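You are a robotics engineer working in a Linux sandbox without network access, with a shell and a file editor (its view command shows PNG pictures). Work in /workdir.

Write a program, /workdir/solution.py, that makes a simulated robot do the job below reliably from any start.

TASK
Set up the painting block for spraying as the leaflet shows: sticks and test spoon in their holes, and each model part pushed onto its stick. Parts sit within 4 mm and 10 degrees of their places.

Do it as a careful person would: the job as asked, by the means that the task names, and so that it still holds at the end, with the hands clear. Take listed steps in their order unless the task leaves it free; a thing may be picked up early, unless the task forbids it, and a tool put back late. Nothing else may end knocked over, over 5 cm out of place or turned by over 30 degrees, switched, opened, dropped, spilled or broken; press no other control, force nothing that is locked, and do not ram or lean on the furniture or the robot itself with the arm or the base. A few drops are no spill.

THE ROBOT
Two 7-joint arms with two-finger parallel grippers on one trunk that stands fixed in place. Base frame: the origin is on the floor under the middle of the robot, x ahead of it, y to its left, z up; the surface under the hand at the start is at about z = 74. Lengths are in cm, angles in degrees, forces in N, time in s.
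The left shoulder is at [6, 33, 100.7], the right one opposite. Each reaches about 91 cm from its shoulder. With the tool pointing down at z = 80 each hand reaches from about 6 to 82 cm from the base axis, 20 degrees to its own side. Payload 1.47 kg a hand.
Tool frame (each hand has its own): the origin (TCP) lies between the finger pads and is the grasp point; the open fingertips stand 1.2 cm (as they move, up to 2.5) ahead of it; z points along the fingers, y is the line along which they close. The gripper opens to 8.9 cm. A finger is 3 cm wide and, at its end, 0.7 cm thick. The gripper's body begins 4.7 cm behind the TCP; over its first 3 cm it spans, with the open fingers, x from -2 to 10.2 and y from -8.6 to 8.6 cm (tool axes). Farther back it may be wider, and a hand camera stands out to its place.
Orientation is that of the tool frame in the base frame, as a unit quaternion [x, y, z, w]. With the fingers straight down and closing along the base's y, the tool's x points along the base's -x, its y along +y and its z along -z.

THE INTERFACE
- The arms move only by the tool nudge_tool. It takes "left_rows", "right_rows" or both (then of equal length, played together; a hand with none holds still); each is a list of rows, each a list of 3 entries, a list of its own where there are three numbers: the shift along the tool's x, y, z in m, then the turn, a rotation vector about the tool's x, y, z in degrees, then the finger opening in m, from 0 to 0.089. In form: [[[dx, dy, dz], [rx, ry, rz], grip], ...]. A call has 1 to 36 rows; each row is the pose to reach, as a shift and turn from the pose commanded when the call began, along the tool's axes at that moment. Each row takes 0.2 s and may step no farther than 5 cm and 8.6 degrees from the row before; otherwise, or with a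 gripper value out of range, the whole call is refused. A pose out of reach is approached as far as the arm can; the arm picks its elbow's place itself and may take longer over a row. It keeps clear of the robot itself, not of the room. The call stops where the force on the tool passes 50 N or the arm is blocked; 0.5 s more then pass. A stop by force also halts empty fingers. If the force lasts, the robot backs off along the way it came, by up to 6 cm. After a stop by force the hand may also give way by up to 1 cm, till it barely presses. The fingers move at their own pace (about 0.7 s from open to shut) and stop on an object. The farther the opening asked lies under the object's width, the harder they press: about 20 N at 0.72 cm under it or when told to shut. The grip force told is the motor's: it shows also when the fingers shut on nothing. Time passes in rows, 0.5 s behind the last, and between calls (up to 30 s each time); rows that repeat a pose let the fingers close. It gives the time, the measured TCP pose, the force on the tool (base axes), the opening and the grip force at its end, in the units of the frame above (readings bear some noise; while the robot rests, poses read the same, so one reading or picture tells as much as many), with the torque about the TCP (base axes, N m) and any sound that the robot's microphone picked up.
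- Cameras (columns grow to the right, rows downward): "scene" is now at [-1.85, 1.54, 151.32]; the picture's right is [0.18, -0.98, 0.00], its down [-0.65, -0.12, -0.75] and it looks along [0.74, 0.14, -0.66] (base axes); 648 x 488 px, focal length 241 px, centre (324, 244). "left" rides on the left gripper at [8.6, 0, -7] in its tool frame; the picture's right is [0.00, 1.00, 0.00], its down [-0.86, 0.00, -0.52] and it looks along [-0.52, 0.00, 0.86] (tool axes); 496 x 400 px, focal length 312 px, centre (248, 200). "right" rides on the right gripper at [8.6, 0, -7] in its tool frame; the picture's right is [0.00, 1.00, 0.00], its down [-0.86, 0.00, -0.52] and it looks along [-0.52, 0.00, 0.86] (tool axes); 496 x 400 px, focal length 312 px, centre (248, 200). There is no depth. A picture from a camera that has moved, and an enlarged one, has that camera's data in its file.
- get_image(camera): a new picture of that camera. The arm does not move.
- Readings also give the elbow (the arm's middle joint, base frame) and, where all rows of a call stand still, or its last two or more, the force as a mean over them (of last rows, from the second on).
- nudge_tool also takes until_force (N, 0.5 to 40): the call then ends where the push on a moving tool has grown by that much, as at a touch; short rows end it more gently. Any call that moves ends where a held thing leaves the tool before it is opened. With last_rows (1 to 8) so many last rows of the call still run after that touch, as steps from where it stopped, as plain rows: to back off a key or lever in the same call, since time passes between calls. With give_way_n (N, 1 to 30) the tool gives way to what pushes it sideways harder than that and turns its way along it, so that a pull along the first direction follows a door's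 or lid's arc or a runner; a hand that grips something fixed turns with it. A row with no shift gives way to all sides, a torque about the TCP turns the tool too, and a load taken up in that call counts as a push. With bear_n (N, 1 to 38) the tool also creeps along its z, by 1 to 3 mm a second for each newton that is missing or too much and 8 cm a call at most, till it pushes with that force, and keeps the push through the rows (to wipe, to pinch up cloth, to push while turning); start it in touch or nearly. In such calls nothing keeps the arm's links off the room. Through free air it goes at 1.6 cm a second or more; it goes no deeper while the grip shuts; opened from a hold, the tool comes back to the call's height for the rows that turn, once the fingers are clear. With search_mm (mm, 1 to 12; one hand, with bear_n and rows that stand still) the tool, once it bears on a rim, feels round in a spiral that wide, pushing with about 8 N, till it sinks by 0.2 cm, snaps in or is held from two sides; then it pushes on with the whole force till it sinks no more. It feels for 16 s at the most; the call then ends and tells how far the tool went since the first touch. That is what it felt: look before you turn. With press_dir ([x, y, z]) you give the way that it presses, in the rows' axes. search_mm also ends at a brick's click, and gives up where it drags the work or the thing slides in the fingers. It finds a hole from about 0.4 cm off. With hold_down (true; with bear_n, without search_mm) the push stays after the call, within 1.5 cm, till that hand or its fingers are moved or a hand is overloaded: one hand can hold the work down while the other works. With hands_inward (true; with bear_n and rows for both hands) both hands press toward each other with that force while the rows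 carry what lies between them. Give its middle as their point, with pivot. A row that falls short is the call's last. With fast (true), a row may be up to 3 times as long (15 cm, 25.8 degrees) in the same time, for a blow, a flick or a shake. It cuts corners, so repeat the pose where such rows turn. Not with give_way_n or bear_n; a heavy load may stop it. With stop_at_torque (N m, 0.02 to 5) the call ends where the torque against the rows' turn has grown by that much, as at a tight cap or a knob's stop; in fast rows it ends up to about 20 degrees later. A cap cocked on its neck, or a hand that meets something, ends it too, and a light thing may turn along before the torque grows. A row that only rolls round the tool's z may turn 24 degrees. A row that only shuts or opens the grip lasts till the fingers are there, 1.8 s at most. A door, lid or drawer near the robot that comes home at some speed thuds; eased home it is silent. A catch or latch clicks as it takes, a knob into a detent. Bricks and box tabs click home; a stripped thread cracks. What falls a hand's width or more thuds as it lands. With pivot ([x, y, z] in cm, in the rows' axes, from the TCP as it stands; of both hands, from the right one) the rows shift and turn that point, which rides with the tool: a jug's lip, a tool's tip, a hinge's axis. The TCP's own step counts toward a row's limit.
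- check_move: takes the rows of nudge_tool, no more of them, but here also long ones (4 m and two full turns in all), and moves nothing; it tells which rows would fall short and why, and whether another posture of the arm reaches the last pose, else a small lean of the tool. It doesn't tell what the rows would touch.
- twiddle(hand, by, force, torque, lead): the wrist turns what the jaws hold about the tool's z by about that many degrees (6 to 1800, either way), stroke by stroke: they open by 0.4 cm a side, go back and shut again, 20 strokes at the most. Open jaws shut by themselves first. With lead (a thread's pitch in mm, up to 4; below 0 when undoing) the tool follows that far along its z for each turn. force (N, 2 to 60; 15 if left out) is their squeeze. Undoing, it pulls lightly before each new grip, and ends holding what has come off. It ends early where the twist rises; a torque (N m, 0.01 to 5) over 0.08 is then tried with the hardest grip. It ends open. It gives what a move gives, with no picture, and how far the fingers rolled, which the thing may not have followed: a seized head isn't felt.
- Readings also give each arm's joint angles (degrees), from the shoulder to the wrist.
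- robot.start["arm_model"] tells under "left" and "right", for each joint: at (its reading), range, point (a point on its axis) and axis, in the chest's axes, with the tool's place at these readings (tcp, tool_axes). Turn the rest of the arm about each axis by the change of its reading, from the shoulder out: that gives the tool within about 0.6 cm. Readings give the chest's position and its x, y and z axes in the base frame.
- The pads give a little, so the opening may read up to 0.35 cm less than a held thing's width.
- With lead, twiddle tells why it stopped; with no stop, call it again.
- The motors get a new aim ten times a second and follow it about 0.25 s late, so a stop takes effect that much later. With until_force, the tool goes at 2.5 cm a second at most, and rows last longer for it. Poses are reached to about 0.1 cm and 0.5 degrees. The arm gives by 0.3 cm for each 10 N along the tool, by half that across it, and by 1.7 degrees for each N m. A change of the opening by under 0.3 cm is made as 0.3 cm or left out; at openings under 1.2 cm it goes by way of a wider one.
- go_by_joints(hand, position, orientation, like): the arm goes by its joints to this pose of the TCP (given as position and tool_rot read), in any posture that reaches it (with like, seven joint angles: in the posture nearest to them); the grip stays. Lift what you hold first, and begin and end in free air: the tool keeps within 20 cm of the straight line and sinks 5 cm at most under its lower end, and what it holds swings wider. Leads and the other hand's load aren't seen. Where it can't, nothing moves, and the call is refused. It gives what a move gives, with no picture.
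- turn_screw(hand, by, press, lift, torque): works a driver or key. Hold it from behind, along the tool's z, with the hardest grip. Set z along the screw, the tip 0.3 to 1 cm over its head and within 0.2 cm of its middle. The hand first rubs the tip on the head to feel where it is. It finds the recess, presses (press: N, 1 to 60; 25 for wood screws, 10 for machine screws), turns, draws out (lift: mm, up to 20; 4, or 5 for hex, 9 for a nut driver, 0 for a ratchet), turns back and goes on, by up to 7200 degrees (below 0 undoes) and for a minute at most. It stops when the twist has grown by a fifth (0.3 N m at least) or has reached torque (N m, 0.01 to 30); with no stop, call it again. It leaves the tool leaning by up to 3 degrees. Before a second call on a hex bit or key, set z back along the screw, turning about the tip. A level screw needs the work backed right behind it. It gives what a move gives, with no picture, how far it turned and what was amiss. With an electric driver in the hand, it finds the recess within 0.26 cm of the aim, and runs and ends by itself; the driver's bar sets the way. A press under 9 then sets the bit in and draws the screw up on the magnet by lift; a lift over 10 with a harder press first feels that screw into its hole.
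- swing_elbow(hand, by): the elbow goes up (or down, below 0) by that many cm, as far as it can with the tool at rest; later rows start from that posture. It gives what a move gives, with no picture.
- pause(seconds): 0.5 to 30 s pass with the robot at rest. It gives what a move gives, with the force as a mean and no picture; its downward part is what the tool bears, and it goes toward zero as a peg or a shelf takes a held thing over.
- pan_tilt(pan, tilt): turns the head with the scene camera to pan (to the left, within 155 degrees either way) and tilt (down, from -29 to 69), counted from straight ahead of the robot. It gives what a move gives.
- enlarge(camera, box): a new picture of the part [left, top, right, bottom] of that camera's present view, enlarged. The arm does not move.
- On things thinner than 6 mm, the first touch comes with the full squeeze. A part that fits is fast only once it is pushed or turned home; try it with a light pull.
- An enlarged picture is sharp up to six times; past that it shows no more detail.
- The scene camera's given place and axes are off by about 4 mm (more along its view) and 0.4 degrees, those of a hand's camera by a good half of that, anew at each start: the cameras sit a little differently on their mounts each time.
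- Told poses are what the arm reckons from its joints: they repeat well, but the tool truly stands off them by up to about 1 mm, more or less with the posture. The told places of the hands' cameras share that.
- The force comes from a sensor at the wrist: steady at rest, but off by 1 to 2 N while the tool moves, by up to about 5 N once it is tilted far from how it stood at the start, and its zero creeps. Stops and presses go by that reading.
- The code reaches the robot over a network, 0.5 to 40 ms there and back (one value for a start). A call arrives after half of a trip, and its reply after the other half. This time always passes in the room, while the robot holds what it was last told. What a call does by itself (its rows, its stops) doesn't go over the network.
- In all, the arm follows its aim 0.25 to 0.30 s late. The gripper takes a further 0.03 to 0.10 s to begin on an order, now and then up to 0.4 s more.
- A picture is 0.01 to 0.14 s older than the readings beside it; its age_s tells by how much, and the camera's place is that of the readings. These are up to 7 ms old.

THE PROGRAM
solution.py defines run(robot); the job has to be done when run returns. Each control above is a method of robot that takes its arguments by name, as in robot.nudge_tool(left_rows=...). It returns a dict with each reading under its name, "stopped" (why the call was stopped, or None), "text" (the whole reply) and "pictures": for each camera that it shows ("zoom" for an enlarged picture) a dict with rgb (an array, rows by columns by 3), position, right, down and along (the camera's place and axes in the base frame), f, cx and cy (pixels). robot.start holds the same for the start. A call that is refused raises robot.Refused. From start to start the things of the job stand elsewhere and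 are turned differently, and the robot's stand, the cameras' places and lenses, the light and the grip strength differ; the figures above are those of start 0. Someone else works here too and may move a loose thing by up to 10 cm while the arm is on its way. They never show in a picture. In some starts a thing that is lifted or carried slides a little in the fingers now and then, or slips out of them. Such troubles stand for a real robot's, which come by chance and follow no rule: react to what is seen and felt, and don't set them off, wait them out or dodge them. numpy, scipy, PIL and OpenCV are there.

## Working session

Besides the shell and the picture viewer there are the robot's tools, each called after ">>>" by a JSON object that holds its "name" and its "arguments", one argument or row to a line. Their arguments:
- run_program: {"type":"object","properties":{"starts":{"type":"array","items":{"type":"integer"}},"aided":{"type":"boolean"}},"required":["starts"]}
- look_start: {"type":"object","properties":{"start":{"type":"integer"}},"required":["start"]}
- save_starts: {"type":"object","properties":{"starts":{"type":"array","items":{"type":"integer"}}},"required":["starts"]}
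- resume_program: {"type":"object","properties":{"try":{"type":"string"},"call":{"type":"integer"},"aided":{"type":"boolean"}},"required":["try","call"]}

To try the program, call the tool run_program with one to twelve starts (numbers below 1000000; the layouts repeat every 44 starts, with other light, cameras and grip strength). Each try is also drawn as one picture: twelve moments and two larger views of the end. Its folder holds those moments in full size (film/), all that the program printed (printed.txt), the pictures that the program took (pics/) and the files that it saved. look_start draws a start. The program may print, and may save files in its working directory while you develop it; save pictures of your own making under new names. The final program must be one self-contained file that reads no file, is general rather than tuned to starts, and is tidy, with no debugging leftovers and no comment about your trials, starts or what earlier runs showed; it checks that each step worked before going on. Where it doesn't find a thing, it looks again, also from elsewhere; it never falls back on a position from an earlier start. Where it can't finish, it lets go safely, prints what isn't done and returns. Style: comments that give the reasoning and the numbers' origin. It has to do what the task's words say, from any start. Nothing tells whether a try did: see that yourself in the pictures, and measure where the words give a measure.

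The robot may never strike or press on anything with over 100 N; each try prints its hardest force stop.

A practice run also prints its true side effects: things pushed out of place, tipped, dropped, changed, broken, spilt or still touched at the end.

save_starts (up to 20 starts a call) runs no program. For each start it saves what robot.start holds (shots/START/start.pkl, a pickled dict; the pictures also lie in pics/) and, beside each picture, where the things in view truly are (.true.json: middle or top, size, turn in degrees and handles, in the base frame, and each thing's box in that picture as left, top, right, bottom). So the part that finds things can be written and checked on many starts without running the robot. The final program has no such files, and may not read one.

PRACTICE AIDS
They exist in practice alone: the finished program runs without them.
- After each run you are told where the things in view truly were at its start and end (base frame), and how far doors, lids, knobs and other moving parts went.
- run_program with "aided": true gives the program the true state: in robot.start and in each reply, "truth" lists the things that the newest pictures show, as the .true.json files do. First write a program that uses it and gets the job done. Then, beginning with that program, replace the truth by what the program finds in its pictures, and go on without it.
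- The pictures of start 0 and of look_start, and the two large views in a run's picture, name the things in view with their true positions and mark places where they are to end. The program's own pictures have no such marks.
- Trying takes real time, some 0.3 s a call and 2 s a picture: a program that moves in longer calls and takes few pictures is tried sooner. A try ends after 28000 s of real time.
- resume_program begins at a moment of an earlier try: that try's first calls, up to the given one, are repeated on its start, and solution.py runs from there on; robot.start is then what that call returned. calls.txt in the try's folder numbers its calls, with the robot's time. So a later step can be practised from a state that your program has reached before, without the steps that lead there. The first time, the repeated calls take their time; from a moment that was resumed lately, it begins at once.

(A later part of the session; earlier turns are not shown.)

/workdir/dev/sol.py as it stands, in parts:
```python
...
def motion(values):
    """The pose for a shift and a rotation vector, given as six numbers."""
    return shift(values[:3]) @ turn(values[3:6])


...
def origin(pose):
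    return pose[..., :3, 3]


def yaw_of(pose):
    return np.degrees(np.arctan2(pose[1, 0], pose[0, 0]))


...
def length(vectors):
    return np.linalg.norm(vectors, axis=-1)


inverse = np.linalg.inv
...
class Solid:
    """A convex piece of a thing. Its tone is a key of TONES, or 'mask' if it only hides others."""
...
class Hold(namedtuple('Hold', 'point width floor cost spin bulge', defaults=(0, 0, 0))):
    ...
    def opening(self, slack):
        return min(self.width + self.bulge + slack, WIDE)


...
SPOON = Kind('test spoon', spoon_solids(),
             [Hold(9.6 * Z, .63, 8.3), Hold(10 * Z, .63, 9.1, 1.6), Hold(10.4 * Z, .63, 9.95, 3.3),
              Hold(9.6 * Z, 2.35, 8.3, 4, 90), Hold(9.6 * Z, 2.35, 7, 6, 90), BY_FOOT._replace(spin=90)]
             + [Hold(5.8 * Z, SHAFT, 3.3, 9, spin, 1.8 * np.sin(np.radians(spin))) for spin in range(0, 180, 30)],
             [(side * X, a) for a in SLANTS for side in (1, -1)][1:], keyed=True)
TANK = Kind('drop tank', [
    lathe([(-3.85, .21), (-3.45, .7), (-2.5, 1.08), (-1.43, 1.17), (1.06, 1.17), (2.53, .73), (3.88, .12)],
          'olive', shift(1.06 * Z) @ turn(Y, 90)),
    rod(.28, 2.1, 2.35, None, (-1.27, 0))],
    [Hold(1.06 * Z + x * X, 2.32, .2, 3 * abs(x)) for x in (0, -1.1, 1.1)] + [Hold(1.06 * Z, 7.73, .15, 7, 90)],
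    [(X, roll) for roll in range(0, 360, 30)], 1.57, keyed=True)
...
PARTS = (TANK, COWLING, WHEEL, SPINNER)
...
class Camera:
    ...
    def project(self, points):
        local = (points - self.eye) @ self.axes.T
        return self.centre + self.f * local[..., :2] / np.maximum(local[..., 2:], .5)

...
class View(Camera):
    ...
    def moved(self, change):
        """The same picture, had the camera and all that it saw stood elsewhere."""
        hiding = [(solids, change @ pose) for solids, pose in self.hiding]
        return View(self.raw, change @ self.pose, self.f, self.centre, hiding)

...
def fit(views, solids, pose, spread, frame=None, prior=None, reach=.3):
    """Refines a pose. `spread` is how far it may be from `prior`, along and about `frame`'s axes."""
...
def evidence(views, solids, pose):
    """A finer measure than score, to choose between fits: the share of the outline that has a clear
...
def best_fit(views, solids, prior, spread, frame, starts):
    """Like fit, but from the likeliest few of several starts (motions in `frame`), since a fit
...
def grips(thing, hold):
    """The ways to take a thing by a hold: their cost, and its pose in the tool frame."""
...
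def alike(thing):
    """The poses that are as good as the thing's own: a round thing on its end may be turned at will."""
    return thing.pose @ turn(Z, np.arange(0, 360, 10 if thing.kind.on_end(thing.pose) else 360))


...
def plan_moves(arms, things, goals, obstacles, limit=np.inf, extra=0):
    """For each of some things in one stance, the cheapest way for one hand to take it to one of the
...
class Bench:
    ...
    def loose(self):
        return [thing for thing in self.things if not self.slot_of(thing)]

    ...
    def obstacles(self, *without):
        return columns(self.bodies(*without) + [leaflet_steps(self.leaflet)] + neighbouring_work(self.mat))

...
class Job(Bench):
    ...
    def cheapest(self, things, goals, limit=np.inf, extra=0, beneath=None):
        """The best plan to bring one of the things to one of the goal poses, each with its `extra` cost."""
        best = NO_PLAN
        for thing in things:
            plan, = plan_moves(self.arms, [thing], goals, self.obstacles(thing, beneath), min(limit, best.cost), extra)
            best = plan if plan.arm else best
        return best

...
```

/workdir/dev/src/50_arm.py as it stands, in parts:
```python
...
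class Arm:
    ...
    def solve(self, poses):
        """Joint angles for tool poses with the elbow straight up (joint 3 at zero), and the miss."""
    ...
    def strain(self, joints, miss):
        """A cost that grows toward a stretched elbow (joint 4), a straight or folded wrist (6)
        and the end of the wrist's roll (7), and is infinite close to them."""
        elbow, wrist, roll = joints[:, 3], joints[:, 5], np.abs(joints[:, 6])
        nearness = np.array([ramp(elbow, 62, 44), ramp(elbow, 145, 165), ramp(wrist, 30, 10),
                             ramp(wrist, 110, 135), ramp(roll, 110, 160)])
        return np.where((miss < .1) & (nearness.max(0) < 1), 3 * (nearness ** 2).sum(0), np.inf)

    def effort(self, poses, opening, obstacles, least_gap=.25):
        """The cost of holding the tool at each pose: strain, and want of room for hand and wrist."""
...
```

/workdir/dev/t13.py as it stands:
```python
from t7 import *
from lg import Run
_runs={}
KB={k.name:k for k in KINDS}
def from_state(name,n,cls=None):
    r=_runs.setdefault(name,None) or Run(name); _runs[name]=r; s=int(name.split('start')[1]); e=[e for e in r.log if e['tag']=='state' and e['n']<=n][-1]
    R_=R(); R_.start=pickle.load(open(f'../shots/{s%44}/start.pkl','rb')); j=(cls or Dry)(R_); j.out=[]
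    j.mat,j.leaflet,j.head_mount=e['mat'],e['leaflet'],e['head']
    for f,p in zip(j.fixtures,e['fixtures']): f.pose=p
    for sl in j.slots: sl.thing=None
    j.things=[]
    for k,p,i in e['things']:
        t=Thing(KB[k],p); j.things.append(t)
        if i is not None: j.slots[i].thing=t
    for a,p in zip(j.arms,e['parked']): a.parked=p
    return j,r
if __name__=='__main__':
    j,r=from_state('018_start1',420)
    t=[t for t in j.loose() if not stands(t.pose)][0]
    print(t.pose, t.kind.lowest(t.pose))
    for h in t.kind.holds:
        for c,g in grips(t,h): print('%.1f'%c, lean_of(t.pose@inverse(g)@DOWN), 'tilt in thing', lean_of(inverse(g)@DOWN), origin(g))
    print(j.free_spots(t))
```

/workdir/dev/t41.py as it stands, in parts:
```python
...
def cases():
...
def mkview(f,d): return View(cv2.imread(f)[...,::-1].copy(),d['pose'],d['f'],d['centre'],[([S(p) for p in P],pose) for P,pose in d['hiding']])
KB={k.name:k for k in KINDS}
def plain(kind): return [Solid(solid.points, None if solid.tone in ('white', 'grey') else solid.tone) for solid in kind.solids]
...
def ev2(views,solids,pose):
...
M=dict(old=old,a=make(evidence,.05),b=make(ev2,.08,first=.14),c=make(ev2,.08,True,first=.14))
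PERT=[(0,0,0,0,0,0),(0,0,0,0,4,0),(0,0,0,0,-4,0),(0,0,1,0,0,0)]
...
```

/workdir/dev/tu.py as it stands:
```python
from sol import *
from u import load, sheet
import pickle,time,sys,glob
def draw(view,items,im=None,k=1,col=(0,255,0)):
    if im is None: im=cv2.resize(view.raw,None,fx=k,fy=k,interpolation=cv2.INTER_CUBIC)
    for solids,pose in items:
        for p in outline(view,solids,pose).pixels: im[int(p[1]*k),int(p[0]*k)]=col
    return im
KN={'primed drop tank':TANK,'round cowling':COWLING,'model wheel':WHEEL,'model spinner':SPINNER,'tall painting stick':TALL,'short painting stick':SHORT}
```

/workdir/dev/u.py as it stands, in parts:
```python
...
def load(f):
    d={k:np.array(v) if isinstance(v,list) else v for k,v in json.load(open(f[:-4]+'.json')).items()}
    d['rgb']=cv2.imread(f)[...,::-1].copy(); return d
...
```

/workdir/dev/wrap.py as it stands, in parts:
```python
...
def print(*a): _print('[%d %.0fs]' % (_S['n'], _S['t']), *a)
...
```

View /tmp/m.png

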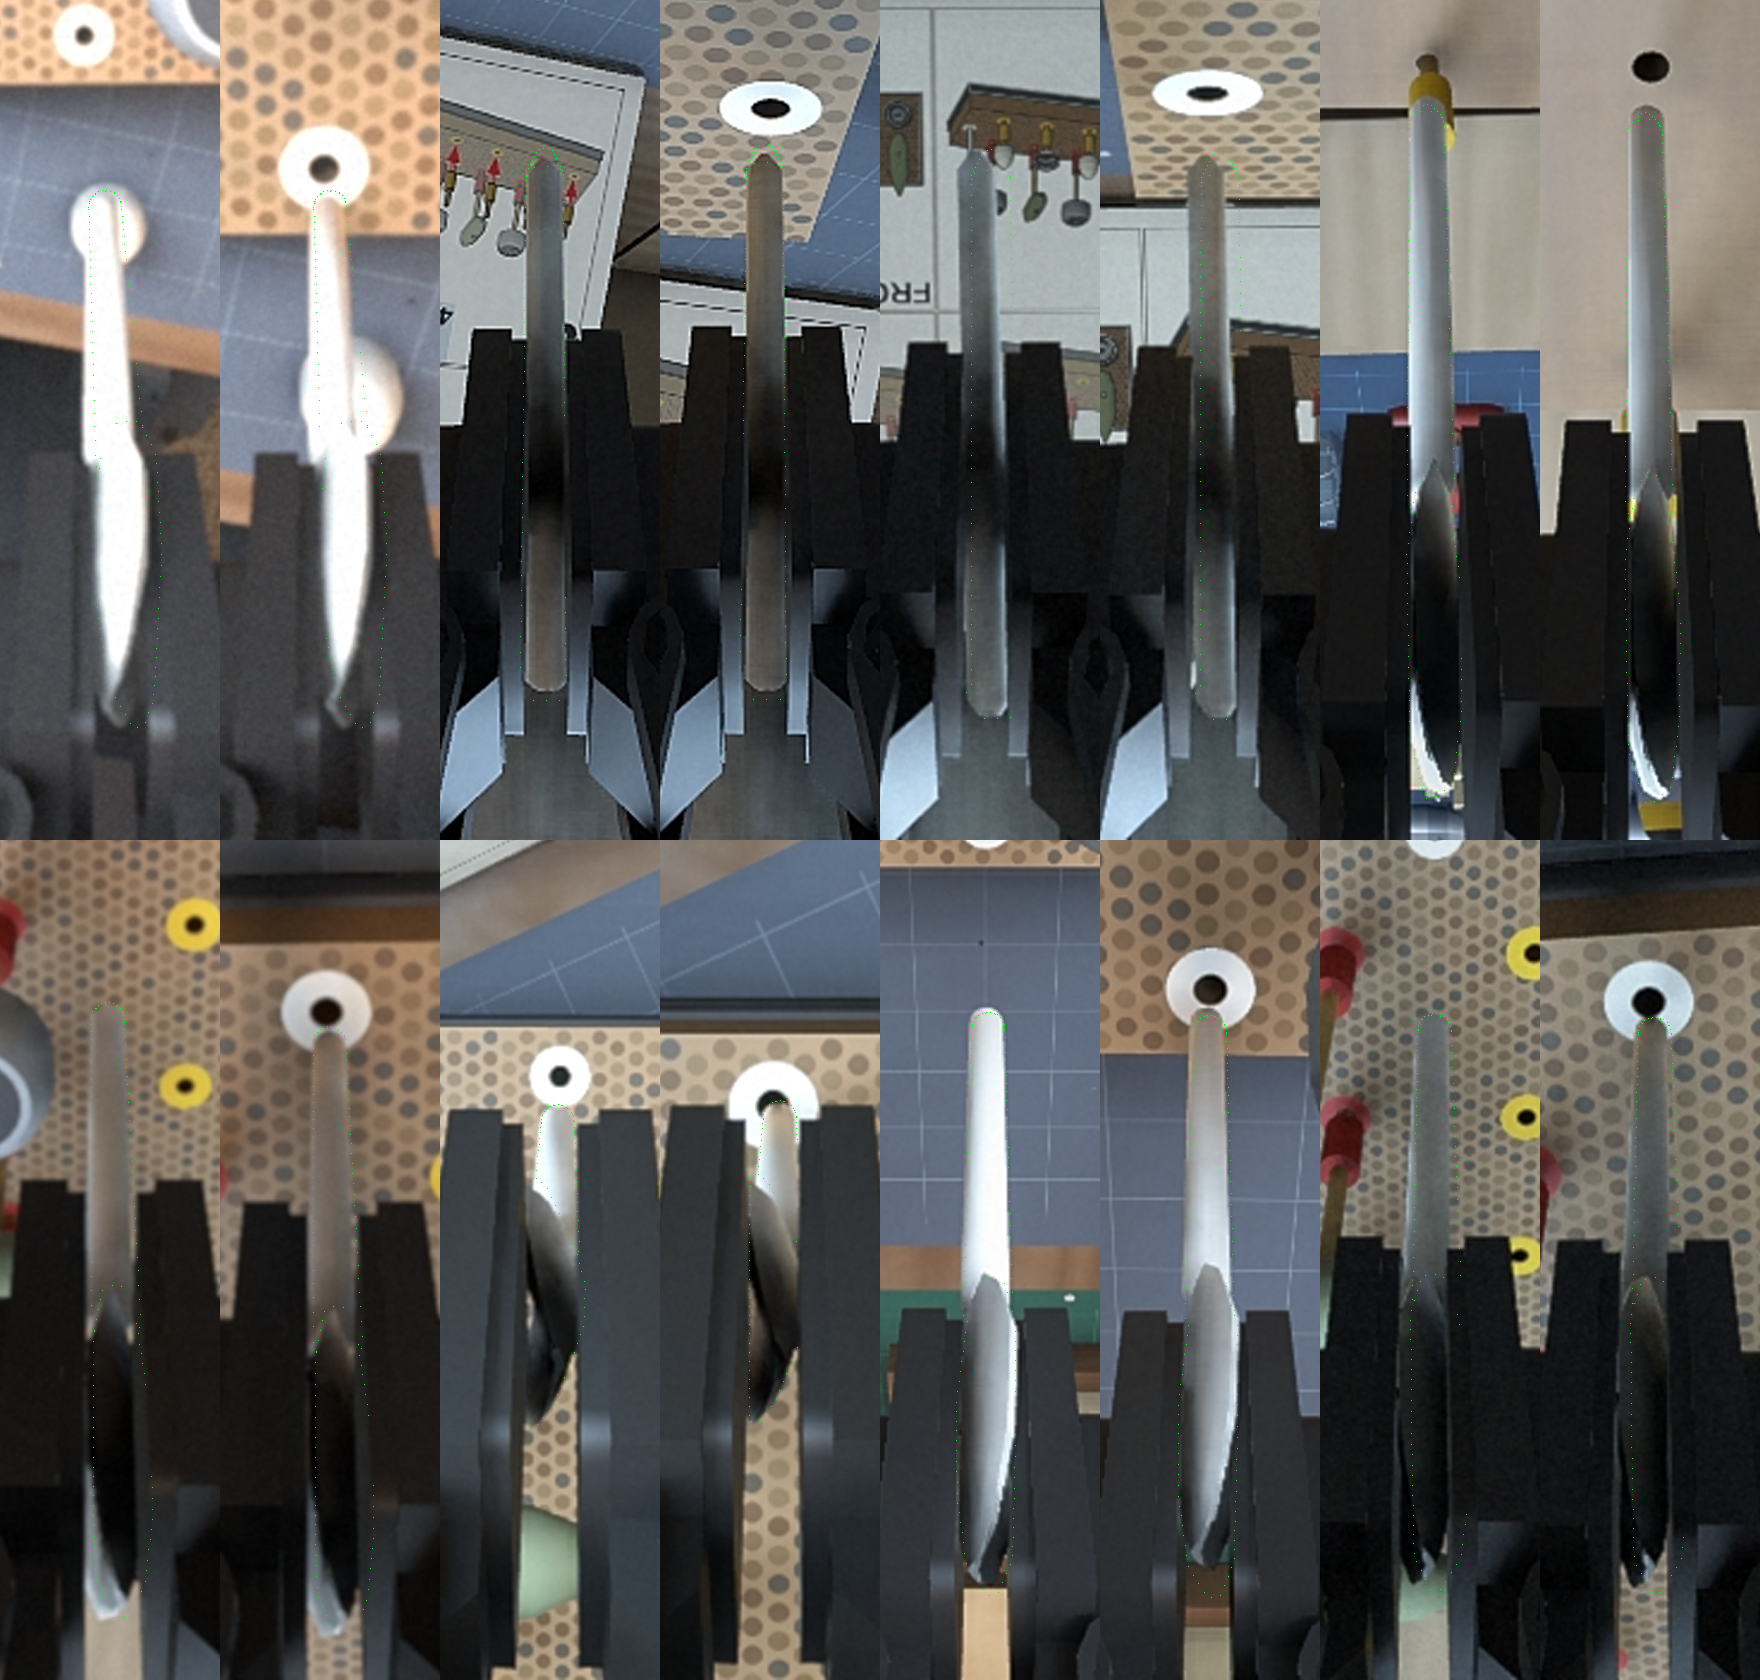

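```bash
cd /workdir/dev; cat > t43.py <<'E'
from t41 import *
def held(kind):
    s=plain(kind)
    if kind is SPOON: s[0]=Solid(s[0].points,'mask')
    return s
def back(v,c):
    p=v.project(origin(c['pose'])).astype(int); patch=v.raw[max(p[1]-30,0):p[1]+15,p[0]-25:p[0]+25].reshape(-1,3).astype(float)
    return np.mean(patch[:,2]>patch[:,0]*1.1)
TIGHT=np.array([.05,.06,.03,.6,.4,2])
def job(c):
    kind=KB[c['kind']]; v=[mkview(*x) for x in c['v']]; v[1]=v[1].moved(v[0].pose@inverse(v[1].pose)); fr=c['frame']; solids=held(kind); res=[]
    def pert(p): return fr@motion(np.array(p,float))@inverse(fr)@c['pose']
    def err(pose): return (origin(pose)-origin(c['pose']))@fr[:3,:3]
    for p,axis,vs in (((0,0,0,0,0,0),2,v[:1]),((0,0,1,0,0,0),2,v[:1]),((0,0,0,0,0,0),2,v),((0,0,1,0,0,0),2,v),((0,0,0,0,0,0),4,v[:1]),((0,0,0,0,4,0),4,v[:1]),((0,0,0,0,-2.5,0),4,v[:1])):
        pose=pert(p); kept=fit(vs,solids,pose,TIGHT,fr,reach=.15)
        e=np.eye(6)[axis]; steps=np.arange(-2,0,.15) if axis==2 else np.arange(-12,12.1,.5)
        alt=best_fit(vs,solids,kept,TIGHT+e*(1 if axis==2 else 6),fr,steps[:,None]*e)
        res.append((*err(kept),*err(alt),evidence(vs,solids,alt)-evidence(vs,solids,kept),ev2(vs,solids,alt)-ev2(vs,solids,kept)))
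    return back(v[0],c),np.array(res)
if __name__=='__main__':
    cs=[c for c in pickle.load(open('/tmp/cases.pkl','rb')) if sys.argv[1] in c['kind']][::int(sys.argv[2])]
    with mp.Pool(2) as P: R=P.map(job,cs)
    for c,(b,r) in sorted(zip(cs,R),key=lambda x:-x[1][0]):
        print('%-11s %3d b%.1f kept %5.2f %5.2f'%(c['name'][1:],c['n'],b,r[2,0],r[2,1]),'| sunk',' '.join('%5.2f(%3.0f,%3.0f)'%(x[5],100*x[6],100*x[7]) for x in r[:4]),'| tw',' '.join('%5.2f(%3.0f,%3.0f)'%(x[3],100*x[6],100*x[7]) for x in r[4:]))
E
OMP_NUM_THREADS=1 timeout 570 python3 t43.py spoon 1; OMP_NUM_THREADS=1 timeout 400 python3 t43.py stick 9
```

```text
23_start15  249 b1.0 kept -0.05 -0.04 | sunk -0.03( -1, -3)  0.30(  4,  0)  0.00(  0,  0)  0.12( 16, 51) | tw -0.07( -1, -3) -0.07( 22, 62) -0.07( 16, 52)
22_start16  242 b1.0 kept -0.04 -0.06 | sunk  0.03(  0, -0)  0.03( 21, 63)  0.05(  1,  1)  0.15( 17, 55) | tw -0.06(  0, -1) -0.07( 23, 53) -0.06( 25, 64)
22_start15  703 b0.9 kept -0.01 -0.04 | sunk -0.01(  1,  1) -0.02( 61, 57)  0.01(  0,  1)  0.00( 54, 56) | tw -0.03(  1,  1) -0.04( 21, 62) -0.03( 16, 53)
22_start9   279 b0.9 kept -0.08 -0.04 | sunk -0.00(  1,  2) -0.06( 20, 61)  0.01(  0,  2)  0.00( 18, 54) | tw -0.10(  1,  2) -0.10( 29, 70) -0.10( 24, 60)
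22_start2   285 b0.9 kept -0.10 -0.05 | sunk -0.04(  1,  3) -0.13( 20, 67) -0.08(  1,  2) -0.13( 14, 49) | tw -0.09(  1,  3) -0.10( 31, 77) -0.10( 19, 66)
18_start8   277 b0.9 kept -0.10 -0.03 | sunk  0.02(  2,  4) -0.02( 21, 59)  0.03(  1,  1)  0.05( 18, 55) | tw -0.12(  2,  4) -0.12( 28, 71) -0.12( 27, 63)
24_start7   371 b0.9 kept -0.05 -0.02 | sunk  0.02(  1,  2) -0.08( 21, 62)  0.03(  1,  2)  0.03( 17, 49) | tw -0.06(  0,  1) -0.06( 28, 69) -0.06( 22, 67)
23_start8   272 b0.8 kept -0.11 -0.09 | sunk -0.05(  1,  5) -0.15( 21, 61) -0.06(  1,  2) -0.10( 18, 58) | tw -0.13(  0,  3) -0.14( 22, 59) -0.14( 22, 59)
18_start10  317 b0.8 kept -0.04 -0.07 | sunk  0.04(  2,  2)  0.02( 21, 63)  0.05( -0, -1)  0.08( 15, 52) | tw -0.05(  1,  1) -0.05( 28, 68) -0.05( 24, 65)
18_start1   245 b0.8 kept  0.11 -0.08 | sunk -0.07(  7,  7) -0.21( 12, 33)  0.14(  6,  8)  0.41( 13, 26) | tw -0.13(  7,  8)  0.16(  7, 24)  0.17( 11, 20)
24_start1   229 b0.7 kept  0.04 -0.03 | sunk -0.59(  5, 32) -0.50(  7, 32)  0.10(  1,  2)  0.33(  9, 27) | tw  0.06(  2,  6) -0.26( 12, 36)  0.30(  1, -2)
23_start11  263 b0.3 kept  0.05  0.14 | sunk -0.01(  1,  1)  0.89(  4,  0)  0.02(  3,  3)  0.96(  4,  2) | tw  0.06(  1,  1)  0.05( 25, 23)  0.06( 20, 34)
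19_start0   438 b0.2 kept  0.08 -0.08 | sunk  0.05(  2,  6)  0.22(  6, 17)  0.04(  1,  1)  0.33( 11, 35) | tw  0.09(  2,  6)  0.09( 18, 28)  0.09(  2, 15)
24_start6   288 b0.2 kept  0.00 -0.11 | sunk -0.02(  9,  5)  0.18( 57, 63)  0.01(  3,  2)  0.64( 20,  4) | tw  0.00(  9,  5)  0.00( 58, 69)  0.00( 68, 76)
18_start10  344 b0.2 kept  0.04  0.01 | sunk  0.02(  4,  3)  0.84(  5,  7) -0.07( 11,  5)  0.64( 11,  5) | tw  0.04(  4,  3)  0.05( 40, 47)  0.05( 48, 73)
21_start3   130 b0.1 kept -0.00 -0.14 | sunk -0.04( 12, 12) -0.04( 14, 33) -0.03( 14, 14) -0.03( 12, 26) | tw -0.06( 12, 12) -0.08( 10, 10) -0.04( 16, 24)
24_start11  299 b0.1 kept  0.03 -0.03 | sunk  0.30(  3,  3)  1.27(  2,  0)  0.15(  0,  1)  1.28( -0, -1) | tw  0.01(  0,  1)  0.00(  8,  2)  0.01( 30, 49)
22_start4   260 b0.0 kept  0.11  0.02 | sunk  0.03(  1,  5)  0.27( 14, 37) -0.02(  1,  4)  0.31( 14, 39) | tw  0.12(  2,  7)  0.12( 14, 10)  0.13( 15, 41)
21_start0   109 b0.0 kept  0.02  0.02 | sunk -0.12(  4, 26)  0.19( 12, 26) -0.13(  2, 22)  0.18(  9, 29) | tw  0.33(  5, 27)  0.30( 10, 23)  0.33(  2, 16)
18_start19  259 b0.0 kept  0.02  0.12 | sunk  0.01( 19, 14)  0.14( 17, 51) -0.02(  9,  5)  0.12( 16, 49) | tw  0.03( 19, 13) -0.74(  7,  4) -0.37(  7, 26)
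19_start3   409 b0.0 kept -0.01 -0.05 | sunk -0.64(  0, -3)  0.04( 10, 27)  0.01(  2,  4)  0.03( 12, 35) | tw -0.01( -1, -1) -0.32(  6, 19) -0.00(  5, 31)
23_start3   265 b0.0 kept  0.02  0.01 | sunk -0.59(  1,  6) -0.51(  3, 27)  0.03(  0,  1)  0.23( 11, 38) | tw -0.31(  7, 14) -0.31(  4, 18) -0.31( 13, 36)
22_start14  245 b0.0 kept -0.06  0.02 | sunk -0.09( -2, -4) -0.09(  6, 19) -0.02( -0, -1) -0.03(  9, 37) | tw -0.15( -1, -2) -0.09( 16, 17) -0.10(  7, 20)
22_start15  352 b0.0 kept -0.17  0.02 | sunk -0.11(  8, 27) -0.25( 10, 44) -0.03(  3,  7) -0.21(  6, 41) | tw -0.23(  7, 24) -0.24(  5, 15) -0.23( 16, 37)
22_start15  259 b0.0 kept -0.00  0.04 | sunk  0.02(  0,  0)  0.08( 11, 42) -0.11(  1, -1)  0.07(  8, 35) | tw -0.02( -0,  0) -0.02(  5,  7) -0.02( 10, 37)
22_start15  290 b0.0 kept -0.01 -0.00 | sunk  0.04(  3,  9)  0.10(  9, 40)  0.04(  1,  3)  0.12(  7, 31) | tw -0.02(  2,  6) -0.02(  4, 18) -0.02(  9, 28)
22_start15  321 b0.0 kept -0.06  0.05 | sunk -0.03(  2,  2) -0.04( 14, 35)  0.05(  0, -0)  0.59(  4, 12) | tw -0.10(  2,  2) -0.10(  6, 13) -0.10( 14, 30)
22_start15  383 b0.0 kept  0.01  0.04 | sunk -0.02( -0, -4)  0.10( 11, 36) -0.12(  1, -1)  0.16(  9, 38) | tw -0.01( -0, -2) -0.01(  9, 10) -0.00( 10, 37)
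22_start18  254 b0.0 kept -0.01 -0.08 | sunk -0.01(  2, -1)  0.11( 22, 49)  0.02( -0, -2)  0.21( 14, 43) | tw -0.01(  2, -1) -0.01( 28, 35) -0.01( 17, 50)
24_start7   299 b0.0 kept  0.00 -0.03 | sunk -0.60( -0,  1)  0.11( 10, 26)  0.17(  3, 17)  0.28(  9, 35) | tw -1.50(  3,  0) -0.74(  3,  7) -0.74(  7, 29)
19_start3   545 b0.9 kept  0.04  0.04 | sunk -0.00(  3,  1)  0.05( 26, 29) -0.02(  1, -0)  0.08( 17, 19) | tw  0.04(  3,  1)  0.04( 28, 32)  0.04(  8, 11)
23_start15  349 b0.8 kept -0.02 -0.00 | sunk  0.04(  5,  0)  0.09( 19, 17)  0.05(  3,  4)  0.09( 19, 18) | tw -0.03(  5,  0) -0.03( 22, 17) -0.03( 10, 14)
19_start13  518 b0.8 kept  0.02 -0.01 | sunk -0.03(  1,  0)  0.03( 26, 31) -0.06(  0,  3) -0.04( 20, 26) | tw  0.00(  1, -1)  0.01( 28, 31)  0.00( 11, 17)
22_start15   42 b0.8 kept  0.03 -0.02 | sunk  0.01(  6,  3)  0.05( 25, 38)  0.00(  6,  2)  0.03( 25, 38) | tw  0.03(  6,  4)  0.05( 23, 29)  0.15(  4,  7)
24_start7   139 b0.7 kept  0.01 -0.00 | sunk -0.00( -0,  0)  0.01( 24, 32) -0.07(  3,  5) -0.07( 25, 33) | tw -0.01(  0,  1) -0.01( 27, 36)  0.02( 10, 25)
24_start11   70 b0.6 kept  0.01 -0.03 | sunk  0.00(  1,  4)  0.05( 27, 32) -0.01(  1,  1)  0.03( 23, 28) | tw -0.01(  2,  4) -0.01( 25, 36) -0.01(  9, 15)
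22_start18  107 b0.6 kept  0.17 -0.08 | sunk -0.03(  4,  8)  0.55( 10, 22) -0.20(  2, -3)  0.36( 12, 27) | tw  0.36(  8, 11)  0.33( 23, 20)  0.36(  1,  1)
22_start2   138 b0.3 kept -0.04  0.03 | sunk -0.06(  2,  3) -0.13( 17, 19) -0.18(  5,  3) -0.17( 20, 22) | tw -0.05(  1,  1) -0.06( 21, 26) -0.11( 14, 31)
22_start9   330 b0.3 kept -0.02 -0.00 | sunk -0.09(  2,  2) -0.10( 18, 20) -0.11(  2,  5) -0.11( 22, 25) | tw -0.00( -0, -1) -0.05( 15, 22)  0.06(  5, 10)
18_start8   133 b0.3 kept -0.14  0.02 | sunk -0.30(  5, -0) -0.26( 21, 24) -0.32(  6, -2) -0.29( 24, 25) | tw -0.17(  2,  9) -0.17( 19, 32) -0.16( 17, 32)
19_start0   1020 b0.2 kept -0.11 -0.07 | sunk -0.05(  0,  2) -0.06( 28, 23) -0.04(  2,  1) -0.03( 24, 26) | tw -0.14(  2,  4) -0.19(  9, 11) -0.12( 12, 20)
23_start8    44 b0.1 kept -0.12  0.05 | sunk -0.05(  2,  3) -0.14( 25, 35) -0.08(  1,  1) -0.16( 25, 33) | tw -0.12(  2,  2) -0.13( 19, 25) -0.13( 18, 15)
22_start4   285 b0.1 kept  0.00 -0.05 | sunk  0.02(  1,  2)  0.04( 16, 18)  0.02(  1,  1)  0.04( 14, 16) | tw -0.01(  1,  2) -0.00( 14, 15)  0.00(  5, 10)
23_start11  343 b0.0 kept -0.16 -0.01 | sunk -0.06(  3,  5) -0.14( 14, 16) -0.03(  1,  3) -0.11( 15, 18) | tw -0.21(  4,  6) -0.26(  5,  4) -0.23( 11, 19)
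21_start13  161 b0.0 kept -0.04  0.05 | sunk  0.01(  1,  3)  0.01( 27, 46)  0.01(  2,  2)  0.01( 27, 46) | tw -0.14(  2,  4) -0.16(  5, 10) -0.13(  9, 23)
18_start1    42 b0.0 kept  0.07 -0.04 | sunk  0.03(  6,  5)  0.34( 12, 18)  0.00(  3,  4)  0.65(  5,  9) | tw  0.18(  9,  9)  0.28( 14, 15)  0.31(  1,  0)
18_start10   94 b0.0 kept -0.09 -0.02 | sunk -0.03(  1,  2) -0.30( 26, 24) -0.04(  2,  1) -0.07( 24, 30) | tw -0.10(  1,  1) -0.15( 17, 26) -0.15( 18, 21)
18_start19  132 b0.0 kept  0.02  0.01 | sunk -0.03( -0,  2) -0.02( 21, 31) -0.04(  1,  1) -0.02( 25, 35) | tw  0.03(  0,  3)  0.02( 21, 31)  0.02( 14, 28)
22_start11  350 b0.0 kept -0.07  0.02 | sunk -0.07(  2,  5)  0.28( 10,  0) -0.07(  1,  1) -0.08( 32, 42) | tw -0.08(  2,  5) -0.11( 12, 13) -0.07( 11, 27)
22_start16   68 b0.0 kept -0.02 -0.10 | sunk -0.03(  1, -0) -0.05( 23, 28) -0.04(  3, -0) -0.08( 26, 31) | tw -0.01(  1, -0) -0.01( 15, 18) -0.01( 15, 24)
24_start1    68 b0.0 kept  0.06 -0.05 | sunk -0.02(  0,  0) -0.00( 19, 27) -0.05(  0,  2) -0.06( 15, 24) | tw  0.06(  1,  1)  0.05( 20, 30)  0.21(  3,  8)
24_start6   111 b0.0 kept -0.03  0.01 | sunk  0.00( -1, -2) -0.07( 12, 14) -0.01(  1,  0)  0.01( 17, 20) | tw -0.02( -1, -2) -0.03( 17, 24) -0.03( 13, 19)
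```

```bash
cd /workdir/dev; cat > t44.py <<'E'
import t41
from t41 import *
from t43 import held
def new(views,kind,pose,frame):
    solids=held(kind)
    firm=np.array([.05,.06,.03,.6,.4,2]) if kind not in PARTS else np.array([.1,.06,.05,.6,1.5,2])
    kept=fit(views,solids,pose,firm,frame,reach=.15)
    sink,swing=np.eye(6)[[2,4]]
    moved=[best_fit(views,solids,kept,firm+way,frame,steps[:,None]*way) for way,steps in ((sink,np.arange(-2,0,.15)),(6*swing,np.linspace(-2,2,49)))]
    best=max(moved,key=lambda p:evidence(views,solids,p))
    return best if evidence(views,solids,best)>evidence(views,solids,kept)+.09 else kept
t41.M['new']=new
if __name__=='__main__':
  for name,step in (('tank',4),('cowling',4),('wheel',4),('spinner',4),('stick',7),('spoon',1)):
    t41.PERT[:]=[(0,0,0,0,0,0),(0,0,0,0,4,0),(0,0,0,0,-4,0),(0,0,1,0,0,0)] if name in('stick','spoon') else [(0,0,0,0,0,0),(0,0,0,0,9,0),(.3,0,0,0,0,0),(0,0,.5,0,0,0)]
    cs=[c for c in pickle.load(open('/tmp/cases.pkl','rb')) if name in c['kind']][::step]
    with mp.Pool(2) as P:
        for m in ('old','new')[name=='spoon':]:
            t=time.time(); R=np.array(P.map(job,[(c,m) for c in cs]))
            bad=(length(R[...,:2])>.2)|(np.abs(R[...,3])>(2.5 if name in('stick','spoon') else 5))
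            print(name,len(cs),m,'bad',bad.sum(0),'rms x %.3f y %.3f z %.3f lean %.2f'%tuple(np.sqrt((R[:,0]**2).mean(0))),'%.0fs'%(time.time()-t),[(c['name'][1:],c['n']) for c,b in zip(cs,bad) if b[0]][:8],flush=True)
E
OMP_NUM_THREADS=1 timeout 1500 python3 t44.py
```

```text
tank 13 old bad [0 0 0 0] rms x 0.062 y 0.048 z 0.042 lean 0.19 80s []
tank 13 new bad [0 0 0 0] rms x 0.059 y 0.048 z 0.042 lean 0.18 76s []
cowling 12 old bad [0 0 0 0] rms x 0.075 y 0.062 z 0.040 lean 0.57 93s []
cowling 12 new bad [0 1 0 0] rms x 0.075 y 0.062 z 0.040 lean 0.57 62s []
wheel 12 old bad [0 0 0 0] rms x 0.060 y 0.043 z 0.036 lean 0.34 70s []
wheel 12 new bad [0 0 0 0] rms x 0.059 y 0.043 z 0.035 lean 0.34 50s []
spinner 11 old bad [0 0 0 0] rms x 0.081 y 0.054 z 0.066 lean 0.58 59s []
spinner 11 new bad [0 0 0 0] rms x 0.078 y 0.054 z 0.040 lean 0.47 42s []
Still running in the background as job /tmp/bash_jobs.1000/8773e4d6f9ba (pid 8704).
```

```bash
cd /workdir/dev; cat t7.py; cat src/50_arm.py; cat > /tmp/b.py <<'E'
import sys; sys.path.insert(0,'/workdir/dev')
from t13 import *
for n in (29,166):
    j,r=from_state('024_start1',n)
    t=[t for t in j.loose() if t.kind is TANK and t.pose[0,3]>78][0]
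    print(origin(t.pose),yaw_of(t.pose),j.mat,origin(j.leaflet))
    p=j.cheapest([t],alike(t)); print('now',p.cost,p.hold)
    p,=plan_moves(j.arms,[t],alike(t),[]); print('free',p.cost,p.hold)
    for h in TANK.holds:
        o=list(grips(t,h)); held=np.array([x[1] for x in o]); tools=t.pose@inverse(held); a=j.arms[0]
        s=a.strain(*a.solve(tools)); e=a.effort(tools,h.opening(.7),j.obstacles(t)); e0=a.effort(tools,h.opening(.7),[])
        print(h.width,len(o),np.isfinite(s).sum(),np.isfinite(e0).sum(),np.isfinite(e).sum())
E
OMP_NUM_THREADS=1 python3 /tmp/b.py
```

```text
from tu import *
import json
class R: Refused=KeyError
def truth(s):
    out={}
    for f in glob.glob(f'../shots/{s}/pics/*.true.json'):
        j=json.load(open(f))
        for t in (j if isinstance(j,list) else j.get('things',[])): out[(t['name'],tuple(t['centre']))]=t
    o=[]
    for t in out.values():
        if all(length(np.array(t['centre'])-u['centre'])>1 for u in o): o.append(t)
    return o
class Dry(Job):
    def prepare(s): pass
    def survey(s): pass
    def seek(s): pass
    def inspect(s,*a): raise StopIteration
    def take_turn(s,arm):
        for a in s.arms: a.parked=a is not arm
    def drag(s,p): s.carry(p)
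    def carry(s,p):
        if not p.hold:
            w=origin(p.place)-origin(p.pick); s.out.append('DRAG%s:%.0f%s%.0f'%(np.round(w[:2],1),p.cost,p.arm.side[0],np.degrees(np.arcsin(-p.pick[2,0])))); p.thing.pose=shift(w)@p.thing.pose; return
        k=p.thing.kind; s.take_turn(p.arm); pose=p.place@inverse(p.pick)@p.thing.pose; s.take_out(p.thing); slot=s.slot_at(k,pose)
        s.out.append('%s%s%s:%.0f%s%.0f%s'%('' if slot in s.block.slots else 'RELAY-',k.name[:2],str(slot)[-1] if slot else '@%.0f'%lean_of(pose),p.cost,p.arm.side[0],np.degrees(np.arcsin(-p.pick[2,0])),'h%d'%[h is p.hold for h in k.holds].index(True) if p.hold is not k.holds[0] else ''))
        if slot and pose[2,3]-slot.ideal()[2,3]>.2: s.out[-1]+='^%.1f'%(pose[2,3]-slot.ideal()[2,3])
        if lean_of(pose)<30: pose=upright(*origin(pose)[:2],slot.ideal()[2,3] if slot else TABLE,yaw_of(pose))
        p.thing.pose=pose
        if not stands(pose) and not k.keyed and not k.on_end(pose): p.thing.pose=pose @ turn(Z, np.degrees(np.arctan2(-pose[2, 1], -pose[2, 0])))
        if slot: slot.thing=p.thing
def make(s):
    r=R(); r.start=pickle.load(open(f'../shots/{s}/start.pkl','rb')); j=Dry(r); j.out=[]
    tr=truth(s); full=View.of(r.start['pictures']['scene']); j.mat=find_mat(full)
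    tb=[x for x in tr if x['name']=='painting block']; st=[x for x in tr if 'stick' in x['name']]
    if j.mat is None or not tb: return None
    j.leaflet=find_leaflet(full,j.mat); j.block.move(upright(*tb[0]['centre'][:2],TABLE,tb[0]['yaw']))
    j.stand.move(upright(*np.mean([x['centre'][:2] for x in st],0),TABLE,st[0]['yaw']))
    j.things+=[Thing(KN[t['name']],upright(*t['centre'][:2],TABLE,t['yaw'])) for t in tr if t['name'] in KN and 'stick' not in t['name']]
    return j
if __name__=='__main__':
  for s in map(int,sys.argv[1:]):
    j=make(s); t0=time.time()
    try: j and j.work()
    except StopIteration: pass
    if j: print(s,*j.out,'t%.0f'%(time.time()-t0),flush=True)


# ---------------------------------------------------------------------- arms

class Trouble(Exception):
    """A step did not work; the text says what was seen or felt."""


OVER_ALL = TABLE + 16  # the filled block is 14.3 high
PADS_GIVE = .38  # the opening may read 0.35 under a held thing's width
ROW_SHIFT, ROW_TURN, MAX_ROWS = 4.5, 8.0, 36  # just inside the limits of nudge_tool


def take_picture(robot, name, mount, camera=None, point=None, span=None):
    """A whole picture or, given the camera's present view, `span` cm of it round a point, enlarged."""
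    if camera is None:
        return View.of(robot.get_image(camera=name)['pictures'][name], mount)
    half = camera.size / 2 * np.clip(span * camera.scale(point) / camera.size[1], 1 / 6, 1)
    middle = np.clip(camera.project(point), half, camera.size - half)
    corners = [int(round(value)) for value in (*(middle - half), *(middle + half))]
    return View.of(robot.enlarge(camera=name, box=corners)['pictures']['zoom'], mount)


class Arm:
    """One arm with its gripper and camera."""

    def __init__(self, robot, side):
        self.robot, self.side = robot, side
        self.mirror = 1 if side == 'right' else -1
        start, model = robot.start, robot.start['arm_model'][side]
        chest = shift(start['chest position'])
        chest[:3, :3] = np.transpose(start['chest axes'])
        self.zero = np.array(model['at'])
        self.pivots = apply(chest, model['point'])
        self.axes = np.array(model['axis']) @ chest[:3, :3].T
        self.axes /= length(self.axes)[:, None]
        self.zero_tool = shift(model['tcp'])
        self.zero_tool[:3, :3] = np.transpose(model['tool_axes'])
        self.zero_tool = chest @ self.zero_tool
        self.mount = np.eye(4)
        self.opening = start[side + '_gripper_width']
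        self.load = self.hold = self.grip = None  # the thing held, how, and its pose in the tool frame
        self.parked = False
        self.snags = []  # tool poses at which something went wrong
        self.note(start)

    def note(self, reply):
        self.pose = shift(reply[self.side + '_position'])
        self.pose[:3, :3] = Rotation.from_quat(reply[self.side + '_tool_rot']).as_matrix()
        self.joints = np.array(reply[self.side + '_joint angles'])
        self.width = reply[self.side + '_gripper_width']
        self.force = np.array(reply[self.side + '_force'])
        return reply

    # Kinematics

    def forward(self, joints):
        """Tool poses, joint axes and points on them, for rows of joint angles."""
        moved, axes, pivots = shift(np.zeros((len(joints), 3))), [], []
        for axis, pivot, angles in zip(self.axes, self.pivots, (joints - self.zero).T):
            axes.append(moved[:, :3, :3] @ axis)
            pivots.append(moved[:, :3, :3] @ pivot + origin(moved))
            moved = moved @ shift(pivot) @ turn(axis, angles) @ shift(-pivot)
        return moved @ self.zero_tool, np.stack(axes, 1), np.stack(pivots, 1)

    def solve(self, poses):
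        """Joint angles for tool poses with the elbow straight up (joint 3 at zero), and the miss."""
        wrist = origin(poses) - 25 * poses[:, :3, 2] - self.pivots[0]
        joints = np.tile([0.0, 20, 0, 80, 0, 70, 0], (len(poses), 1))
        joints[:, 0] = self.mirror * np.degrees(np.arctan2(wrist[:, 1], wrist[:, 0]))
        left = inverse(self.forward(joints)[0]) @ poses
        joints[:, 6] = self.mirror * np.degrees(
            np.arctan2(left[:, 1, 0] - left[:, 0, 1], left[:, 0, 0] + left[:, 1, 1]))
        for _ in range(14):  # damped least squares, in which a radian counts as 30 cm
            tool, axes, pivots = self.forward(joints)
            twist = np.cross(tool[:, :3, :3], poses[:, :3, :3], axis=1).sum(2) / 2
            miss = np.hstack([origin(poses) - origin(tool), 30 * twist])
            slopes = np.concatenate([np.cross(axes, origin(tool)[:, None] - pivots), 30 * axes], 2)
            slopes[:, 2] = 0
            step = slopes @ np.linalg.solve(slopes.transpose(0, 2, 1) @ slopes + 4 * np.eye(6), miss[..., None])
            step = np.degrees(step[..., 0])
            joints += step / np.maximum(1, np.abs(step).max(1, keepdims=True) / 20)
            joints[:, 6] = wrap(joints[:, 6])
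        return joints, np.abs(poses - tool).max((1, 2))

    def strain(self, joints, miss):
        """A cost that grows toward a stretched elbow (joint 4), a straight or folded wrist (6)
        and the end of the wrist's roll (7), and is infinite close to them."""
        elbow, wrist, roll = joints[:, 3], joints[:, 5], np.abs(joints[:, 6])
        nearness = np.array([ramp(elbow, 62, 44), ramp(elbow, 145, 165), ramp(wrist, 30, 10),
                             ramp(wrist, 110, 135), ramp(roll, 110, 160)])
        return np.where((miss < .1) & (nearness.max(0) < 1), 3 * (nearness ** 2).sum(0), np.inf)

    def effort(self, poses, opening, obstacles, least_gap=.25):
        """The cost of holding the tool at each pose: strain, and want of room for hand and wrist."""
        joints, miss = self.solve(poses)
        cost = self.strain(joints, miss)
        able = np.isfinite(cost)
        if able.any():
            points, radii = hand_balls(opening)
            pivots = self.forward(joints[able])[2]
            elbow, wrist, flange = pivots[:, 3], pivots[:, 5], pivots[:, 6]
            behind = flange - 9 * poses[able, :3, 2]
            links = np.stack([flange, behind, wrist, .75 * wrist + .25 * elbow, (wrist + elbow) / 2], 1)
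            points = np.concatenate([spread_over(poses[able], points), links], 1)
            radii = np.append(radii, [5.5, 6.5, 7, 7, 7])
            gap = clearance(points, radii, obstacles)
            gap = np.minimum(gap, (points[..., 2] - radii - TABLE)[:, radii > 0].min(1))
            cost[able] += np.where(gap > least_gap, 8 * ramp(gap, 1.3, .25) ** 2 + ramp(gap, 2, 1) / 2, np.inf)
            # Fingers that meet the table before their load does have to let it drop the rest.
            drop = np.maximum(TABLE - points[..., 2].min(1), 0)
            cost[able] += np.where(drop < .9, 6 * drop, np.inf)
        for snag in self.snags:
            off = inverse(snag) @ poses
            cost += 4 * (length(origin(off)) < 8) * (length(rotvec(off)) < 25)
        return cost

    # Moving

    def play(self, poses, until_force=None):
        """One row for each pose; returns whether a touch or a block stopped the arm."""
        options = {'until_force': until_force} if until_force else {}
        while len(poses):
            steps = inverse(self.pose) @ poses[:MAX_ROWS]
            turns = rotvec(steps)
            count = max(1, int(np.cumprod(length(turns) < 150).sum()))  # rotation vectors jump at 180
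            rows = [[(origin(step) / 100).tolist(), vector.tolist(), float(self.opening) / 100]
                    for step, vector in zip(steps[:count], turns)]
            reply = self.note(self.robot.nudge_tool(**{self.side + '_rows': rows}, **options))
            if self.load and not self.holds():
                raise Trouble(f'the {self.load.kind.name} has left the fingers')
            if reply['stopped']:
                return True
            poses = poses[count:]
        return False

    def line(self, target, pace=ROW_SHIFT, until_force=None):
        """Straight to a pose at `pace` cm a row; returns whether it was stopped."""
        way, vector = origin(target) - origin(self.pose), rotvec(inverse(self.pose) @ target)
        count = int(max(length(way) / pace, length(vector) / ROW_TURN)) + 1
        parts = np.arange(1, count + 1) / count
        return self.play(shift(parts[:, None] * way) @ self.pose @ turn(vector, parts), until_force)

    def reach(self, target, pace=ROW_SHIFT, until_force=None):
        """Like line, through what should be free air."""
        if self.line(target, pace, until_force):
            self.give_up(target, f'the {self.side} hand met something')
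        self.expect(target)

    def expect(self, target):
        if length(origin(self.pose) - origin(target)) > .6 or length(rotvec(inverse(self.pose) @ target)) > 3:
            self.give_up(target, f'the {self.side} arm fell short of its aim')

    def give_up(self, target, text):
        self.snags.append(target)
        raise Trouble(text)

    def set_fingers(self, opening):
        self.opening = min(opening, WIDE)
        self.play(np.array([self.pose] * 2))

    def holds(self):
        return self.width > self.hold.width - PADS_GIVE

    def outer_points(self):
        """The hand and its load as points in the tool frame."""
        points = hand_balls(max(self.opening, self.width))[0]
        if self.load:
            points = np.vstack([points, apply(self.grip, self.load.kind.points)])
        return points

    def overhead(self, pose):
        """The pose raised until hand and load are over all the work. The arm's reach is shorter
        up there, so they lean toward the shoulder, about their lower end, as far as that needs."""
        points, axis = self.outer_points(), np.cross(origin(pose) - self.pivots[0], Z)
        leans = np.arange(0, 43, 3)
        poses = about(min(apply(pose, points), key=Z.dot), turn(axis / length(axis), leans)) @ pose
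        poses[:, 2, 3] += np.maximum(0, OVER_ALL - spread_over(poses, points)[..., 2].min(1))
        return poses[np.argmin(self.strain(*self.solve(poses)) + leans / 3)]

    def rise(self):
        target = self.overhead(self.pose)
        if target[2, 3] > self.pose[2, 3] + .5:
            self.line(target, 2.0)

    def by_joints(self, target):
        self.note(self.robot.go_by_joints(
            hand=self.side, position=origin(target).tolist(),
            orientation=Rotation.from_matrix(target[:3, :3]).as_quat().tolist(),
            like=np.clip(self.solve(target[None])[0][0], -174, 174).tolist()))

    def travel(self, target, obstacles):
        """To a pose over the work. Blending the joint angles turns the wrist the way that it can go;
        the path is raised wherever it would sag or pass a leaflet."""
        self.rise()
        self.parked = False
        first, last = self.solve(np.array([self.pose, target]))[0]
        parts = np.linspace(0, 1, 241)
        path = self.forward(first + parts[:, None] * (last - first))[0]
        points = spread_over(path, self.outer_points())
        lift = OVER_ALL - points[..., 2].min(1)
        for column in obstacles:
            if column[6] > OVER_ALL - 2:
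                lift = np.maximum(lift, ((beside(points, column) < 1) * (column[6] + 1.5 - points[..., 2])).max(1))
        lift = (lift - 60 * np.abs(parts - parts[:, None])).max(1)  # ramps, no steps
        path[:, 2, 3] += np.clip(lift, 0, 150 * np.minimum(parts, 1 - parts))
        path[-1] = target
        rows = [self.pose]
        for pose, following in zip(path, path[1:]):
            step = inverse(rows[-1]) @ following
            if length(origin(step)) > ROW_SHIFT or length(rotvec(step)) > ROW_TURN - .5:
                rows.append(pose)
        if self.play(np.array(rows[1:] + [target] * 2)):
            raise Trouble(f'the {self.side} arm was stopped on its way')
        if np.abs(self.joints - last).max() > 25:  # the robot has let the elbow swing out
            self.by_joints(target)
        self.expect(target)

    def park(self, obstacles=None):
        """Out to its own side, clear of the other arm and of the head camera's view of the mat."""
        target = upright(35, -50, 110, 150) @ DOWN if self.side == 'right' else upright(30, 65, 110, 230) @ DOWN
        if obstacles is None:
            self.rise()
            self.by_joints(target)
        elif not self.parked:
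            self.travel(target, obstacles)
        self.parked = True

    # Looking

    def camera(self, pose, hiding):
        """The hand camera as it would be with the tool at a pose."""
        own = [(hand_solids(round(self.width, 2)), pose)]
        if self.load:
            own.append((self.load.kind.solids, pose @ self.grip))
        return Camera(pose @ HAND_CAMERA @ self.mount, 312.5, (248, 200), (496, 400), own + list(hiding))

    def look(self, hiding, point=None, span=None):
        camera = self.camera(self.pose, hiding)
        view = take_picture(self.robot, self.side, self.mount, None if point is None else camera, point, span)
        view.hiding = camera.hiding
        return view

    def viewpoints(self, point, distances, obstacles):
        """Tool poses from which the camera faces a point, with their cost; steep, near views are cheap."""
        cameras = np.array([shift(point) @ turn(Z, heading) @ turn(Y, slant) @ DOWN @ upright(0, 0, -distance, roll)
                            for distance in distances for slant in (8, 25, 42)
                            for heading in range(0, 360, 45) for roll in range(0, 360, 30)])
        poses = cameras @ inverse(HAND_CAMERA)
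        cost = self.effort(poses, WIDE, obstacles) + length(origin(poses) - point) / 4
        cost += 8 * (1 + cameras[:, 2, 2]) + 2 * (1 + poses[:, 2, 2])
        able = np.isfinite(cost) & (spread_over(poses, hand_balls(WIDE)[0])[..., 2].min(1) > OVER_ALL)
        return poses[able], cost[able]
[ 80.86 -12.99  74.  ] -93.83433426476239 [59.9 16.4 74. ] [80.64 16.92 74.01]
now inf None
free 8.673896337570433 Hold(point=array([0.  , 0.  , 1.06]), width=7.73, floor=0.15, cost=7, spin=90, bulge=0)
2.32 358 19 19 0
2.32 358 16 16 0
2.32 358 21 21 0
7.73 78 20 18 0
[ 80.86 -12.99  74.  ] -93.83433426476239 [59.9 16.4 74. ] [80.64 16.92 74.01]
now inf None
free 8.673896337570433 Hold(point=array([0.  , 0.  , 1.06]), width=7.73, floor=0.15, cost=7, spin=90, bulge=0)
2.32 358 19 19 0
2.32 358 16 16 0
2.32 358 21 21 0
7.73 78 20 18 0
```

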